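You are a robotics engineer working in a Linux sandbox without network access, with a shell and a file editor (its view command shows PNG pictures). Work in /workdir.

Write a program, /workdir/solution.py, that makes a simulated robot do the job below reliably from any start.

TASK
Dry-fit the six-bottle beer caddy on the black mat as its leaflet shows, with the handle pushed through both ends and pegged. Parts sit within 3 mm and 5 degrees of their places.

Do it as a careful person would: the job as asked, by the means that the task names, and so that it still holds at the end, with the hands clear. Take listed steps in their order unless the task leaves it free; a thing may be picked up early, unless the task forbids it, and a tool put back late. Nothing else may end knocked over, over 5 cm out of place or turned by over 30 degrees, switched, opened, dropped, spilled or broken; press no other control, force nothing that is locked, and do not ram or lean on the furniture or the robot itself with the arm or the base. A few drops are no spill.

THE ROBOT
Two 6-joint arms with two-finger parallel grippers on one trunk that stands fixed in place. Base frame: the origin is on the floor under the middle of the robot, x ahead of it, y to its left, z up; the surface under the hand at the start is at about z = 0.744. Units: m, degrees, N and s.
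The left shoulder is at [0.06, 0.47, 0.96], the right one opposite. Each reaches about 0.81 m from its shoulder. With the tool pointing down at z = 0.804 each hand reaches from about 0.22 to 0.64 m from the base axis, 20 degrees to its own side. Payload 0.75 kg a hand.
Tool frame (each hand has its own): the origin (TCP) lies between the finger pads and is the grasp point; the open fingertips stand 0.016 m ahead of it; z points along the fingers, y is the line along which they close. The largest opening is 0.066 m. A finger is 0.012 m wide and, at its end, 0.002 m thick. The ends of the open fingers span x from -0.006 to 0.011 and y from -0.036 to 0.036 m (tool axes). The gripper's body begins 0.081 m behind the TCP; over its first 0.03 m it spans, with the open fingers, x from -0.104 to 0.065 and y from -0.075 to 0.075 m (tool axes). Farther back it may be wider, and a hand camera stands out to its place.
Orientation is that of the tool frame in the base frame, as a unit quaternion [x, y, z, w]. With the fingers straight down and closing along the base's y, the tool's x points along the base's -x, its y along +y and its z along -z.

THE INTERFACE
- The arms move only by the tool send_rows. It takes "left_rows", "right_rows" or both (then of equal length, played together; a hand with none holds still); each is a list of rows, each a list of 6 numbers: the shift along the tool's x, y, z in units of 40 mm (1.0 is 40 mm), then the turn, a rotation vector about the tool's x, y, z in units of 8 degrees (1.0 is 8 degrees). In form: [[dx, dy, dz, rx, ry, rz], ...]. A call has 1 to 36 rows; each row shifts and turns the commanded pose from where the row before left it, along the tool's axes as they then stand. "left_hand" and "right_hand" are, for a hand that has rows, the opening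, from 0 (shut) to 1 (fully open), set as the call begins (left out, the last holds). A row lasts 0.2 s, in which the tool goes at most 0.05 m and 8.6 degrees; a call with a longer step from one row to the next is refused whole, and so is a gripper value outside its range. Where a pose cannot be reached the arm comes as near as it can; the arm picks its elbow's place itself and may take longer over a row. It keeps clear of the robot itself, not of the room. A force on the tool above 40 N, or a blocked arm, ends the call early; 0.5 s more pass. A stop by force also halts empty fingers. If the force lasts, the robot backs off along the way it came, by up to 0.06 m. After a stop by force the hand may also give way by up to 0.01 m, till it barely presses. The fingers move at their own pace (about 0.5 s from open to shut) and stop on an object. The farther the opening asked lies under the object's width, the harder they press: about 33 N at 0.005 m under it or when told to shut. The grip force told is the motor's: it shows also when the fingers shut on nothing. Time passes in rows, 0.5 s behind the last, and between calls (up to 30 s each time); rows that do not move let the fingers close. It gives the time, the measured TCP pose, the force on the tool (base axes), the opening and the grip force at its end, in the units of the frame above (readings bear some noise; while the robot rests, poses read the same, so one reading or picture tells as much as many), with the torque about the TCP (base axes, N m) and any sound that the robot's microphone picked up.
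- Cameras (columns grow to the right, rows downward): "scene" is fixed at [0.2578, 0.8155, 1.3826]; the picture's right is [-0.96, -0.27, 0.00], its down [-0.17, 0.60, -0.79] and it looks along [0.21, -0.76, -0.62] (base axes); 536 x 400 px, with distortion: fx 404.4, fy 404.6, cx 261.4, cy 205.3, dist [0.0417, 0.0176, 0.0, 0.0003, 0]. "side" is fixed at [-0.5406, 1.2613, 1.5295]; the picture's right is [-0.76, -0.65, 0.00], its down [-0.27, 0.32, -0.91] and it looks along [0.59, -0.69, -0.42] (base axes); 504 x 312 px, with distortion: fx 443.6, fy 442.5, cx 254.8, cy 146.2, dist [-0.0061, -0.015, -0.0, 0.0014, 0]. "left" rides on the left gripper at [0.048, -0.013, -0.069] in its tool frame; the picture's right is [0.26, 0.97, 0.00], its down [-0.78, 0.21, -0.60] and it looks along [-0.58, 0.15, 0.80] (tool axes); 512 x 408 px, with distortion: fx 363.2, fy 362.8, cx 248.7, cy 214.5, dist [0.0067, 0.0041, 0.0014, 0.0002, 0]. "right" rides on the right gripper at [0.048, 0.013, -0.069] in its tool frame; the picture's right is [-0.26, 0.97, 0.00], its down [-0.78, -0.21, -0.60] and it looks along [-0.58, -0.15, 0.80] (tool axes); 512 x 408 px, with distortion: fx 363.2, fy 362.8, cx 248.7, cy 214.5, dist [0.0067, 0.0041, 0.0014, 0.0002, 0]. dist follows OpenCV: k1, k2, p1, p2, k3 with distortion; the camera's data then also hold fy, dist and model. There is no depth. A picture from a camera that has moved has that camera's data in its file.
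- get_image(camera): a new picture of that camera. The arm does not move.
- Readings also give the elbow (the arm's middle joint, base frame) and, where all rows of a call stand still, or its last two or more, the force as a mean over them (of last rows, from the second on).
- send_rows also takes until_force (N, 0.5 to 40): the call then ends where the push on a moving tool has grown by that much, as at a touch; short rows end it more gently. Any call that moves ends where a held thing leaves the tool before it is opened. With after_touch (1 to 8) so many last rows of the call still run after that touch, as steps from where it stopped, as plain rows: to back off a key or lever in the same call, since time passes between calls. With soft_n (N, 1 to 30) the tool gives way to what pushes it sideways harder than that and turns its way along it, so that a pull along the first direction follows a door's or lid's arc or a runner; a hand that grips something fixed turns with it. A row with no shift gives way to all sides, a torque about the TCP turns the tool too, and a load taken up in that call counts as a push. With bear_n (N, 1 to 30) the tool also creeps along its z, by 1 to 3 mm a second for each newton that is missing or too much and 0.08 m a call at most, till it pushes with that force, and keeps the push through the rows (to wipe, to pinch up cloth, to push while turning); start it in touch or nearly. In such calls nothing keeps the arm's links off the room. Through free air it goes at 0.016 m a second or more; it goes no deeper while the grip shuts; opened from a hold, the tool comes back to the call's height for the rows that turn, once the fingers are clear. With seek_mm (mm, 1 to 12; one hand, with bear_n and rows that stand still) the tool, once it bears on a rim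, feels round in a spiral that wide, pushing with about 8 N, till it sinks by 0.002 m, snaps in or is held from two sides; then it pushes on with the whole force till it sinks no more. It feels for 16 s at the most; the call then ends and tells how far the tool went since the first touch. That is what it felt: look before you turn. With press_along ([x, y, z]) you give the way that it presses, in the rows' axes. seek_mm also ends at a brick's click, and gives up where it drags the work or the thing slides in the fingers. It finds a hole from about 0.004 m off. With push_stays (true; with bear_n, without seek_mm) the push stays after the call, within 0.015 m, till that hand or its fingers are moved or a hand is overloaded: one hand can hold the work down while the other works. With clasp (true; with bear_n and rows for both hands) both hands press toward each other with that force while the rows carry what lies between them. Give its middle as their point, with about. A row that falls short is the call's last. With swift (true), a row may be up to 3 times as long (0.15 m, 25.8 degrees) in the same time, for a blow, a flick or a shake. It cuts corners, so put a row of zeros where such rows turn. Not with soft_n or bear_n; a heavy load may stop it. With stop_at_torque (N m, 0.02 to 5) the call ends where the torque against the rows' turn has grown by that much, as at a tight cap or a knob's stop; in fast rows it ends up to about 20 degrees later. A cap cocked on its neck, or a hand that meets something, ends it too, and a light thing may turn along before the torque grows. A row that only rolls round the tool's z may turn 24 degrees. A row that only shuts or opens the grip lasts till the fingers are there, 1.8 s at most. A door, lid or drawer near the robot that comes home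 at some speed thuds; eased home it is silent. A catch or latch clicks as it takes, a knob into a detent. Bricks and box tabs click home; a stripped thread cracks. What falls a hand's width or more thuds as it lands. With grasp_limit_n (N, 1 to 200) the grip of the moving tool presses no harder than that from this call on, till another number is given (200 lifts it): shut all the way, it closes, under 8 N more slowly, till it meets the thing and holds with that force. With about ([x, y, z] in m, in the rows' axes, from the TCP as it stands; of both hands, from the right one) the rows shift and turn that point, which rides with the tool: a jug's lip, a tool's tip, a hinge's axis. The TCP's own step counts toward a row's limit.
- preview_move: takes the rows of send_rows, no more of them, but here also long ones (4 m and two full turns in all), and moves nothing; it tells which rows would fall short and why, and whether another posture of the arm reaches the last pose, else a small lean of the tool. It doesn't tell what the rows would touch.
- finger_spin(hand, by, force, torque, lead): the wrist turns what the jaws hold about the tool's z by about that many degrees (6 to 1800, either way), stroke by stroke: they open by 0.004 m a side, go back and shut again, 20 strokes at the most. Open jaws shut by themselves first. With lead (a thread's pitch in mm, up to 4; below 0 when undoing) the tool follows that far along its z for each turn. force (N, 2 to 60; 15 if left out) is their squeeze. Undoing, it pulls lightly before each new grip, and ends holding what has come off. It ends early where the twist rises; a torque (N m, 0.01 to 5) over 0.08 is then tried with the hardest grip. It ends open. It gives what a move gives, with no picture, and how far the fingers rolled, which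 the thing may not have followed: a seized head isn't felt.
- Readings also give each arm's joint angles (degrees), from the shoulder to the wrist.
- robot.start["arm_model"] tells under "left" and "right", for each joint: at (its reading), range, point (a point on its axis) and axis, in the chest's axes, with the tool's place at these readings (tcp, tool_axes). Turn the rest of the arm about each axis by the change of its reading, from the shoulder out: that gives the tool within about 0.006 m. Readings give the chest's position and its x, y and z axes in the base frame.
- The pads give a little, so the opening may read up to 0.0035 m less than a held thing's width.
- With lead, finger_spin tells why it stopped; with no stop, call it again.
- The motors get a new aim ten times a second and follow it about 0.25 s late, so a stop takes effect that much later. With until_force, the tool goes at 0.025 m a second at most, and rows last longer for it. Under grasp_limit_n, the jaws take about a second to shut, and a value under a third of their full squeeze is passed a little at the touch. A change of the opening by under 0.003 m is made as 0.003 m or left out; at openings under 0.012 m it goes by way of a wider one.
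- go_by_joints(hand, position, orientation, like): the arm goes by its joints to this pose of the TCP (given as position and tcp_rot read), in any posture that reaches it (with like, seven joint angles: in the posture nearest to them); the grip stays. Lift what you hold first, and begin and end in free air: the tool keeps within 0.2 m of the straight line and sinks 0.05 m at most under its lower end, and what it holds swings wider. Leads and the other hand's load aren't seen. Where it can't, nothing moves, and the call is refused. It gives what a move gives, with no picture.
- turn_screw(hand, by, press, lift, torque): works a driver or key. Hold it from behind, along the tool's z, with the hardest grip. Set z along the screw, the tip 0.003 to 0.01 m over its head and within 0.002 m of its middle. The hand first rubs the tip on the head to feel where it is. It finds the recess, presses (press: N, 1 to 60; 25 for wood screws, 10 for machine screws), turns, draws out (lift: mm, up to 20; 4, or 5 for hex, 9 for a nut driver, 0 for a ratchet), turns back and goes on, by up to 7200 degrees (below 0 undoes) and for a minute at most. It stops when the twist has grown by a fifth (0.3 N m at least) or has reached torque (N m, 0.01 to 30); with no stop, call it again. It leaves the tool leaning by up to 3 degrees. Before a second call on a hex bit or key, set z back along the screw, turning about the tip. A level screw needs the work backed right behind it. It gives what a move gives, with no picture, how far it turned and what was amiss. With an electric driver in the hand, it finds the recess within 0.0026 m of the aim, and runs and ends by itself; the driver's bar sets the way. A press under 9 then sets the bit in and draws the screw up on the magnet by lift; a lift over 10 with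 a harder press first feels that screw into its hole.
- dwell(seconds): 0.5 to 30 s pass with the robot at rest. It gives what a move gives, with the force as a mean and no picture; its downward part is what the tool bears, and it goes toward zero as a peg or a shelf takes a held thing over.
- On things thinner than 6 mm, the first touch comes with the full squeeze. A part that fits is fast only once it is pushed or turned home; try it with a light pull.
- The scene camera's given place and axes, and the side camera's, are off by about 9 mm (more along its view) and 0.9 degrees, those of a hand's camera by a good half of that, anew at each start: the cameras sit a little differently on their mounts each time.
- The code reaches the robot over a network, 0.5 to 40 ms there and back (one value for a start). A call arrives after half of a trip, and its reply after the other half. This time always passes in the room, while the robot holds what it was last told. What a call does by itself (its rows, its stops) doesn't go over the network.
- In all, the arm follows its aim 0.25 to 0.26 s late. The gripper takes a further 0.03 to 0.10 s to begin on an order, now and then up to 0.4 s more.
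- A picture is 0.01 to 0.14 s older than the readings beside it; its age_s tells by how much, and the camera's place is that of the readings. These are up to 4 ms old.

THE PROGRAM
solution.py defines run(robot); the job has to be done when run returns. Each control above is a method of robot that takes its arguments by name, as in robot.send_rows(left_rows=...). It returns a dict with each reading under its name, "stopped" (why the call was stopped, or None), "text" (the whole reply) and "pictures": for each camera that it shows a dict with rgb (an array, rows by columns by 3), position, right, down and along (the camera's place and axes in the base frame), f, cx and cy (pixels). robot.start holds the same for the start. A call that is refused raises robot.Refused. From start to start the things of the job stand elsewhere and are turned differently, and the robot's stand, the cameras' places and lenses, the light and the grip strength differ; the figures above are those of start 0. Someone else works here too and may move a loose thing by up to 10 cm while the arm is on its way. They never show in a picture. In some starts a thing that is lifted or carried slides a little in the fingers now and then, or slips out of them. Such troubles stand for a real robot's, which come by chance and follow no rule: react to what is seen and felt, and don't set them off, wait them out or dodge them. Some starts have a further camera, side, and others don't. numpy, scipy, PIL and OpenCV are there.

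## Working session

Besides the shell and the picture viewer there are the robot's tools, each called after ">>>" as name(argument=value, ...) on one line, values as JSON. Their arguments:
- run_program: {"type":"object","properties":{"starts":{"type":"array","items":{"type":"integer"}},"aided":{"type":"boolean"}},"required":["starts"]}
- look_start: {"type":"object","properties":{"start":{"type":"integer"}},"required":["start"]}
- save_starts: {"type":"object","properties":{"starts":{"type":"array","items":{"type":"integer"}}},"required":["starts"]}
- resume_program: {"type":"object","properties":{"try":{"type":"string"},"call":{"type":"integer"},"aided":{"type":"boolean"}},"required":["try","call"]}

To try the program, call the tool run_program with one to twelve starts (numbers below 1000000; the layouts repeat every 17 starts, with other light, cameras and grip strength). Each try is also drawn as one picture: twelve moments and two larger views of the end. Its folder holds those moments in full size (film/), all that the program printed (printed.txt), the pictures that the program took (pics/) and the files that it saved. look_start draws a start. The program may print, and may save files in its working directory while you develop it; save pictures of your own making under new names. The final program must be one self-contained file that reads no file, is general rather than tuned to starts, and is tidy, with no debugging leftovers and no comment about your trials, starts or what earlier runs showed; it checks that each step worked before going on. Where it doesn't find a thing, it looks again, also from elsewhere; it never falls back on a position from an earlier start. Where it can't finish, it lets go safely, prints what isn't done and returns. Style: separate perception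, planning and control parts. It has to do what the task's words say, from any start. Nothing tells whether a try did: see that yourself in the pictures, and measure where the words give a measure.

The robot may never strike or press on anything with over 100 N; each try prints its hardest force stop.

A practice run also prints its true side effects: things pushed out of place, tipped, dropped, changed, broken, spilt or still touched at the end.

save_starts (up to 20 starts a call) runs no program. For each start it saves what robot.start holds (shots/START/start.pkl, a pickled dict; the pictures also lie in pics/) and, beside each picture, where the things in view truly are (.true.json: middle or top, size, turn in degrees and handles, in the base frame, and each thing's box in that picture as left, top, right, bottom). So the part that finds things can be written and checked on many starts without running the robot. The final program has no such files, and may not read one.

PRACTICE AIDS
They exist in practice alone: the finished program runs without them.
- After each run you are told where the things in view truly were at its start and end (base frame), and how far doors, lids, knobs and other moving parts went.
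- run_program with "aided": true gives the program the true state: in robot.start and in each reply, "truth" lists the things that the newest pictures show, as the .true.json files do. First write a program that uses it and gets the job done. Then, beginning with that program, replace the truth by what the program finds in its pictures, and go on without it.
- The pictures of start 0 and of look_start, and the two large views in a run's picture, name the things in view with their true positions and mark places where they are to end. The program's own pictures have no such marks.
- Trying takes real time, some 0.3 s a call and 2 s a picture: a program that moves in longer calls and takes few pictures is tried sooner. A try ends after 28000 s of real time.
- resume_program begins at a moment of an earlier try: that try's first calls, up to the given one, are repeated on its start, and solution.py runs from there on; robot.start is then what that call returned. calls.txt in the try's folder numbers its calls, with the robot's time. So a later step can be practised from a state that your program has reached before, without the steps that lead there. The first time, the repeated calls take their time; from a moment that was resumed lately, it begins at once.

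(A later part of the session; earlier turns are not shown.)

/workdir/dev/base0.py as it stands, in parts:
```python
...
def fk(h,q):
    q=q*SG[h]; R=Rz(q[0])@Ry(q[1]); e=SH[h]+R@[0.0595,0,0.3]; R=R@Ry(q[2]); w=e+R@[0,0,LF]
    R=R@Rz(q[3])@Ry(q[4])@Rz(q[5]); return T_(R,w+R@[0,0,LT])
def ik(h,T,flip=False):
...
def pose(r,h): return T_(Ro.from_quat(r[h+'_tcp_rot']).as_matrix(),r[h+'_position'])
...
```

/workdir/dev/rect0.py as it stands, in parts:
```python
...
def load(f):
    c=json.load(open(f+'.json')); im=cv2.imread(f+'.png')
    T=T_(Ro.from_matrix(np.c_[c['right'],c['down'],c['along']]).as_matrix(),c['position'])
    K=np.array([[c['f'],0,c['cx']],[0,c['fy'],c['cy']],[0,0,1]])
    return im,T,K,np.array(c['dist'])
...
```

View /workdir/v/a.png

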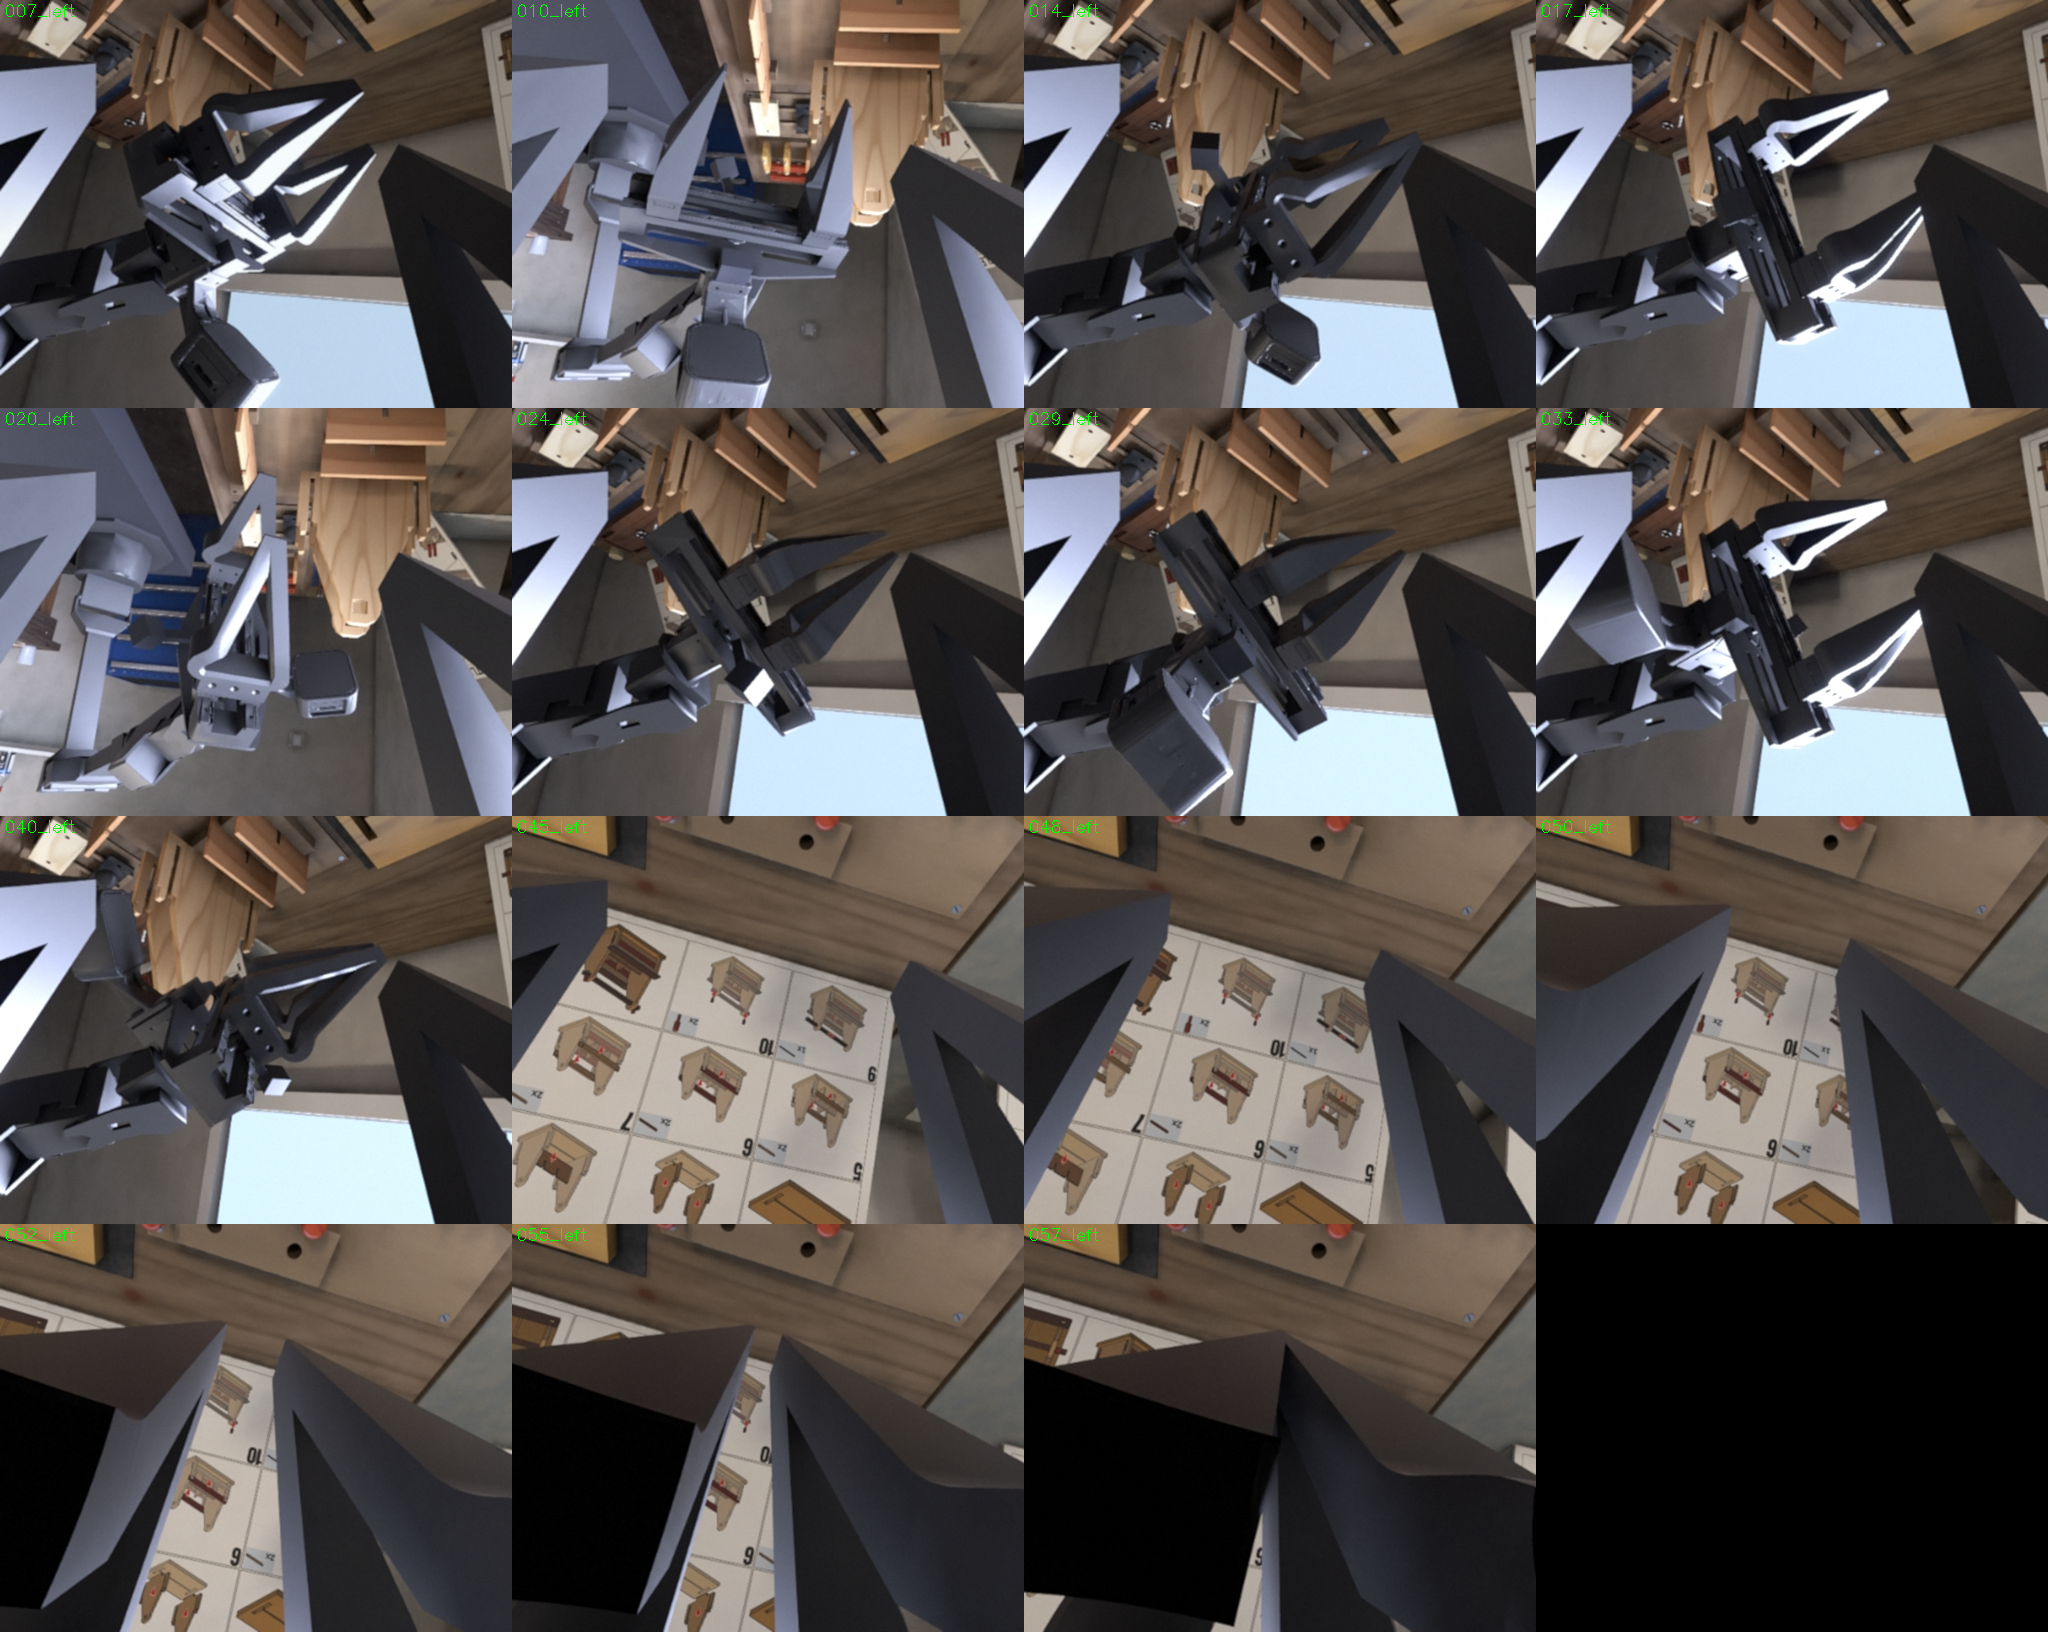

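```bash
cd /workdir; cat > dev/an2b.py <<'E'
import sys; sys.path.insert(0,'dev')
from base0 import *
L=pickle.load(open(sys.argv[1]+'/log.pkl','rb'))
M=[l for l in L if l[0]=='move'][-(26*6+3):]
for m in M[26*4-2:26*6]:
    qc=np.degrees(ik('left',m[2]));qm=np.array(m[3]['left_joint angles'])[[0,1,3,4,5,6]];T=pose(m[3],'left')
    print(m[3]['clock'],qc.round(1),(qm-qc).round(1),(1000*(T[:3,3]-m[2][:3,3])).round(1),(1000*(fk('left',np.radians(qm))[:3,3]-T[:3,3])).round(1),m[3]['left_contact_force'],m[3]['left_moment'])
E
python3 dev/an2b.py runs/005_start4
```

```text
200.5 [40.1 24.  84.8  2.5 36.3  0.1] [ 0.   0.4 -0.1  0.5  0.2 -0.3] [-1.  -0.6 -4.2] [-0.2 -0.1 -0.1] [-2.1, 0.6, -2.6] [-0.06, -0.29, 0.01]
201.4 [40.1 24.  84.8 -0.1 36.3  0.1] [ 0.   0.4 -0.1  0.8  0.2 -0.4] [-1.3 -1.3 -4.3] [-0.2  0.2 -0. ] [0.7, 0.0, -2.6] [-0.09, -0.07, 0.02]
202.3 [40.1 24.  84.8 -0.1 37.3  0.1] [ 0.   0.4 -0.1  0.6  0.  -0.4] [-0.5 -1.4 -3.7] [-0.4  0.2 -0.2] [0.8, 0.2, -2.2] [-0.31, -0.15, 0.01]
203.2 [40.1 24.  84.8 -0.1 38.3  0.1] [ 0.   0.4 -0.2  0.4  0.3 -0.3] [-0.9 -0.5 -3.9] [-0.  -0.1  0.1] [-2.9, 2.9, -3.6] [-0.23, -0.22, -0.02]
204.2 [40.1 24.  84.8 -0.1 39.3  0.1] [ 0.   0.4 -0.2  0.6  0.2 -0.3] [-0.9 -1.1 -3.6] [-0.1  0.   0.1] [0.3, -0.9, -2.0] [-0.09, -0.33, -0.05]
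205.1 [40.1 24.  84.8 -0.1 39.1  0.1] [ 0.   0.4 -0.2  0.7  0.2 -0.3] [-1.2 -1.1 -3.7] [ 0.  -0.1  0.2] [3.7, -2.7, 0.7] [0.13, 0.32, 0.05]
205.9 [40.1 24.  84.8 -0.1 38.9  0.1] [ 0.   0.4 -0.2  0.7  0.4 -0.3] [-1.5 -0.8 -4. ] [-0.1 -0.1  0.1] [3.8, -2.3, 0.9] [0.12, 0.3, 0.05]
206.8 [40.1 24.  84.8 -0.1 38.7  0.1] [ 0.   0.4 -0.2  0.7  0.4 -0.3] [-1.3 -0.8 -3.9] [-0.3 -0.1  0. ] [4.4, -2.4, 1.0] [0.17, 0.31, 0.02]
207.8 [40.1 24.  84.8 -0.1 38.5  0.1] [ 0.   0.4 -0.1  0.7  0.3 -0.3] [-1.3 -0.8 -3.9] [-0.4  0.  -0.5] [3.0, -3.0, 0.4] [0.14, 0.35, 0.01]
208.7 [40.1 24.  84.8 -0.1 38.3  0.1] [ 0.   0.4 -0.2  0.6  0.5 -0.3] [-1.7 -0.5 -4.2] [ 0.  -0.   0.1] [-2.3, 1.9, -1.9] [-0.04, 0.1, 0.04]
209.6 [40.1 24.  84.8 -0.1 38.1  0.1] [ 0.   0.4 -0.2  0.7  0.5 -0.3] [-1.5 -0.5 -4. ] [-0.3 -0.2 -0.2] [-1.4, 2.1, -0.6] [0.18, 0.34, 0.03]
210.5 [40.1 24.  84.8 -0.1 37.9  0.1] [ 0.   0.4 -0.2  0.7  0.4 -0.3] [-1.4 -0.8 -3.7] [-0.2 -0.1 -0.3] [0.8, 0.0, -0.2] [0.14, 0.17, 0.0]
211.4 [40.1 24.  84.8 -0.1 37.7  0.1] [ 0.   0.4 -0.2  0.7  0.3 -0.3] [-1.3 -0.9 -3.6] [-0.  -0.2 -0.2] [3.0, -2.5, 0.6] [0.11, 0.32, 0.0]
212.3 [40.1 24.  84.8 -0.1 37.5  0.1] [ 0.   0.4 -0.2  0.7  0.5 -0.3] [-1.5 -0.5 -3.8] [-0.3 -0.2 -0.3] [-2.3, 1.7, -1.3] [-0.04, 0.09, 0.07]
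213.2 [40.1 24.  84.8 -0.1 37.3  0.1] [ 0.   0.4 -0.2  0.7  0.5 -0.3] [-1.4 -0.6 -3.7] [-0.4 -0.2 -0.4] [0.8, 0.1, -0.8] [0.05, 0.2, 0.05]
214.1 [40.1 24.  84.8 -0.1 37.1  0.1] [ 0.   0.4 -0.2  0.7  0.7 -0.3] [-2.1 -0.3 -4. ] [-0.1 -0.1 -0.5] [-3.2, 3.5, -1.6] [0.11, 0.24, 0.02]
215.0 [40.1 24.  84.8 -0.1 36.9  0.1] [ 0.   0.4 -0.3  0.7  0.9 -0.3] [-2.4 -0.  -4.2] [ 0.1 -0.3 -0.1] [-3.9, 2.7, -1.8] [0.13, 0.23, 0.03]
215.9 [40.1 24.  84.8 -0.1 37.1  0.1] [ 0.   0.3 -0.3  0.7  0.7 -0.3] [-1.8 -0.5 -3.6] [ 0.  -0.2  0.7] [-1.6, 2.4, -0.5] [0.08, 0.24, 0.02]
216.8 [40.1 24.  84.8 -0.1 37.3  0.1] [ 0.   0.3 -0.3  0.7  0.2 -0.3] [-0.6 -1.4 -2.4] [-0.1 -0.2  0.5] [5.6, -4.7, 1.3] [0.13, 0.21, 0.05]
217.7 [40.1 24.  84.8 -0.1 37.5  0.1] [ 0.   0.3 -0.2  0.7 -0.3 -0.4] [ 0.  -1.8 -2.2] [ 0.  -0.4  0.6] [7.9, -7.8, 2.6] [0.23, 0.21, 0.01]
218.6 [40.1 24.  84.8 -0.1 37.7  0.1] [ 0.   0.3 -0.1  0.4  0.1 -0.4] [-0.4 -0.8 -3.2] [-0.4  0.1  0.1] [-1.1, 1.9, -1.1] [-0.17, -0.03, 0.03]
219.5 [40.1 24.  84.8 -0.1 37.9  0.1] [ 0.   0.3 -0.1  0.3 -0.1 -0.2] [ 0.2 -1.  -2.8] [-0.4  0.1  0.1] [5.8, -4.3, 2.0] [0.03, 0.24, 0.03]
220.4 [40.1 24.  84.8 -0.1 38.1  0.1] [ 0.   0.3 -0.1  0.5  0.1 -0.3] [-0.5 -0.8 -2.9] [-0.4  0.  -0.2] [4.7, -3.9, -0.4] [-0.01, -0.19, 0.0]
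221.3 [40.1 24.  84.8 -0.1 38.3  0.1] [ 0.   0.3 -0.1  0.6 -0.1 -0.3] [-0.1 -1.2 -2.5] [-0.6 -0.2 -0.2] [4.1, -2.9, -1.7] [-0.01, -0.22, -0.02]
222.2 [40.1 24.  84.8 -0.1 38.5  0.1] [ 0.   0.3  0.   0.6 -0.3 -0.3] [-0.4 -1.3 -3. ] [-0.1 -0.2  0. ] [8.7, -7.6, 1.8] [0.17, 0.15, 0.01]
223.1 [40.1 24.  84.8 -0.1 38.7  0.1] [ 0.   0.3  0.   0.8 -0.2 -0.4] [-0.7 -1.4 -3. ] [-0.4 -0.2 -0.1] [2.1, -2.5, -1.1] [-0.12, -0.33, 0.01]
224.0 [40.1 24.  84.8 -0.1 38.9  0.1] [ 0.   0.3  0.   0.5  0.1 -0.3] [-0.9 -0.5 -3.7] [-0.4 -0.1 -0.1] [1.3, 0.5, -2.0] [-0.26, -0.19, 0.04]
224.9 [40.1 24.  84.8 -0.1 36.3  0.1] [ 0.   0.3  0.   0.3  0.5 -0.3] [-1.8  0.6 -4.4] [-0.1 -0.1 -0.2] [2.4, -1.0, -0.9] [0.13, 0.31, 0.06]
225.8 [40.1 24.  84.8 -0.1 36.3  1.1] [ 0.   0.3  0.   0.5  0.2 -0.4] [-1.3 -0.2 -4. ] [-0.2 -0.2 -0. ] [0.0, -1.9, -1.3] [0.17, 0.04, -0.03]
226.7 [40.1 24.  84.8 -0.1 36.3  2.1] [ 0.   0.3  0.   0.3  0.2 -0.1] [-1.1  0.  -3.9] [-0.1 -0.  -0.1] [0.2, -0.2, -0.1] [-0.08, 0.13, 0.07]
227.6 [40.1 24.  84.8 -0.1 36.3  3.1] [ 0.   0.3  0.   0.6  0.2 -0.7] [-1.4 -0.4 -3.8] [-0.2 -0.1 -0.2] [1.4, -2.0, 0.0] [0.28, 0.14, -0.04]
228.5 [40.1 24.  84.8 -0.1 36.3  2.9] [ 0.   0.3  0.   0.6  0.2 -0.5] [-1.4 -0.4 -3.8] [-0.2 -0.1 -0.2] [2.0, -1.3, -0.2] [0.26, 0.16, -0.07]
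229.4 [40.1 24.  84.8 -0.1 36.3  2.7] [ 0.   0.3  0.   0.6  0.2 -0.3] [-1.3 -0.4 -3.7] [-0.3 -0.1 -0.3] [-1.5, 1.1, -0.8] [-0.01, -0.16, 0.0]
230.3 [40.1 24.  84.8 -0.1 36.3  2.5] [ 0.   0.3  0.   0.6  0.2 -0.1] [-1.3 -0.5 -3.6] [-0.3 -0.  -0.4] [-7.0, 4.3, -2.9] [-0.11, -0.33, -0.02]
231.2 [40.1 24.  84.8 -0.1 36.3  2.3] [ 0.   0.3  0.   0.6  0.3 -0.3] [-1.3 -0.5 -3.5] [-0.5  0.2 -0.7] [0.9, -0.4, 0.0] [0.11, 0.29, 0.04]
232.1 [40.1 24.  84.8 -0.1 36.3  2.1] [ 0.   0.3  0.   0.6  0.2 -0.1] [-1.2 -0.5 -3.2] [-0.4 -0.  -0.8] [3.2, -0.9, 0.5] [0.15, 0.33, 0.03]
233.0 [40.1 24.  84.8 -0.1 36.3  1.9] [ 0.   0.3 -0.1  0.6  0.2 -0.4] [-1.3 -0.4 -3.3] [ 0.  -0.4 -0. ] [0.1, 0.0, -0.7] [0.08, -0.12, -0.03]
233.9 [40.1 24.  84.8 -0.1 36.3  1.7] [ 0.   0.3 -0.1  0.6  0.2 -0.2] [-1.3 -0.4 -3.3] [ 0.  -0.4 -0. ] [0.1, -0.1, -0.2] [0.03, -0.04, -0.02]
234.8 [40.1 24.  84.8 -0.1 36.3  1.5] [ 0.   0.3 -0.1  0.6  0.2 -0. ] [-1.3 -0.4 -3.2] [ 0.  -0.4 -0.1] [0.5, 0.3, -1.0] [0.02, 0.01, 0.0]
235.7 [40.1 24.  84.8 -0.1 36.3  1.3] [ 0.   0.3 -0.1  0.6  0.4 -0.2] [-1.6 -0.2 -3.4] [-0.1 -0.2 -0.3] [-6.6, 5.4, -2.3] [-0.26, -0.15, 0.05]
236.6 [40.1 24.  84.8 -0.1 36.3  1.1] [ 0.   0.3 -0.1  0.6  0.4 -0. ] [-1.5 -0.3 -3.2] [-0.2 -0.1 -0.5] [-5.8, 6.2, -2.6] [-0.26, -0.2, 0.01]
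237.5 [40.1 24.  84.8 -0.1 36.3  0.9] [ 0.   0.2 -0.1  0.4  0.1 -0. ] [-0.4 -0.4 -2.6] [-0.4 -0.3  0.5] [5.5, -4.5, 1.9] [0.09, 0.34, 0.04]
238.4 [40.1 24.  84.8 -0.1 36.3  0.7] [ 0.   0.2 -0.1  0.4  0.1  0.2] [-0.4 -0.4 -2.6] [-0.4 -0.3  0.5] [6.5, -3.3, 1.2] [0.12, 0.37, 0.07]
239.3 [40.1 24.  84.8 -0.1 36.3  0.9] [ 0.   0.2 -0.1  0.4  0.1 -0.3] [-0.4 -0.4 -2.6] [-0.4 -0.3  0.5] [3.0, -2.7, 1.6] [0.23, 0.2, 0.02]
240.2 [40.1 24.  84.8 -0.1 36.3  1.1] [ 0.   0.2 -0.1  0.4  0.  -0.5] [-0.3 -0.5 -2.6] [-0.2 -0.4  0.7] [6.1, -4.4, 2.0] [0.17, 0.3, 0.01]
241.1 [40.1 24.  84.8 -0.1 36.3  1.3] [ 0.   0.2 -0.1 -0.   0.   0.1] [ 0.1 -0.1 -2.6] [-0.1 -0.1  0.7] [0.9, 0.7, 0.0] [0.02, 0.15, 0.04]
242.0 [40.1 24.  84.8 -0.1 36.3  1.5] [ 0.   0.2  0.  -0.1  0.  -0. ] [ 0.1 -0.1 -2.6] [-0.3  0.3 -0. ] [4.9, -2.5, 0.4] [0.08, 0.23, 0.02]
242.9 [40.1 24.  84.8 -0.1 36.3  1.7] [ 0.   0.2  0.   0.5 -0.2 -0.3] [-0.3 -1.2 -2.3] [-0.3  0.1  0.1] [5.6, -4.9, 2.8] [0.26, 0.18, -0.04]
243.8 [40.1 24.  84.8 -0.1 36.3  1.9] [ 0.   0.2  0.   0.8  0.1 -0.6] [-1.2 -0.9 -3.1] [-0.4 -0.1  0.3] [2.3, -2.2, -1.3] [-0.09, -0.27, 0.0]
244.8 [40.1 24.  84.8 -0.1 36.3  2.1] [ 0.   0.2  0.   0.5  0.2 -0.2] [-1.  -0.4 -3. ] [-0.5  0.  -0. ] [0.5, -0.7, -0.6] [-0.05, 0.12, 0.05]
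245.7 [40.1 24.  84.8 -0.1 36.3  2.3] [ 0.   0.2  0.   0.4  0.2 -0.3] [-0.9 -0.3 -2.9] [-0.4  0.1 -0.1] [0.2, 1.2, -2.0] [-0.21, -0.12, 0.03]
246.6 [40.1 24.  84.8 -0.1 36.3  2.5] [ 0.   0.2  0.   0.4  0.2 -0.5] [-0.9 -0.4 -2.8] [-0.4  0.2 -0.2] [0.0, 1.0, -0.9] [-0.22, -0.07, 0.01]
247.4 [40.1 24.  84.8 -0.1 36.3  2.7] [ 0.   0.2  0.  -0.1  0.2  0.3] [-0.5  0.1 -2.7] [-0.2  0.5 -0.3] [-1.7, 3.4, -1.8] [-0.21, -0.03, 0.01]
248.4 [40.1 24.  84.8 -0.1 36.3  0.1] [ 0.   0.2 -0.1  0.7  0.5 -0.5] [-2.3 -0.9 -3. ] [0.3 0.5 0.1] [-9.7, 6.2, -2.9] [-0.14, -0.27, 0.01]
```

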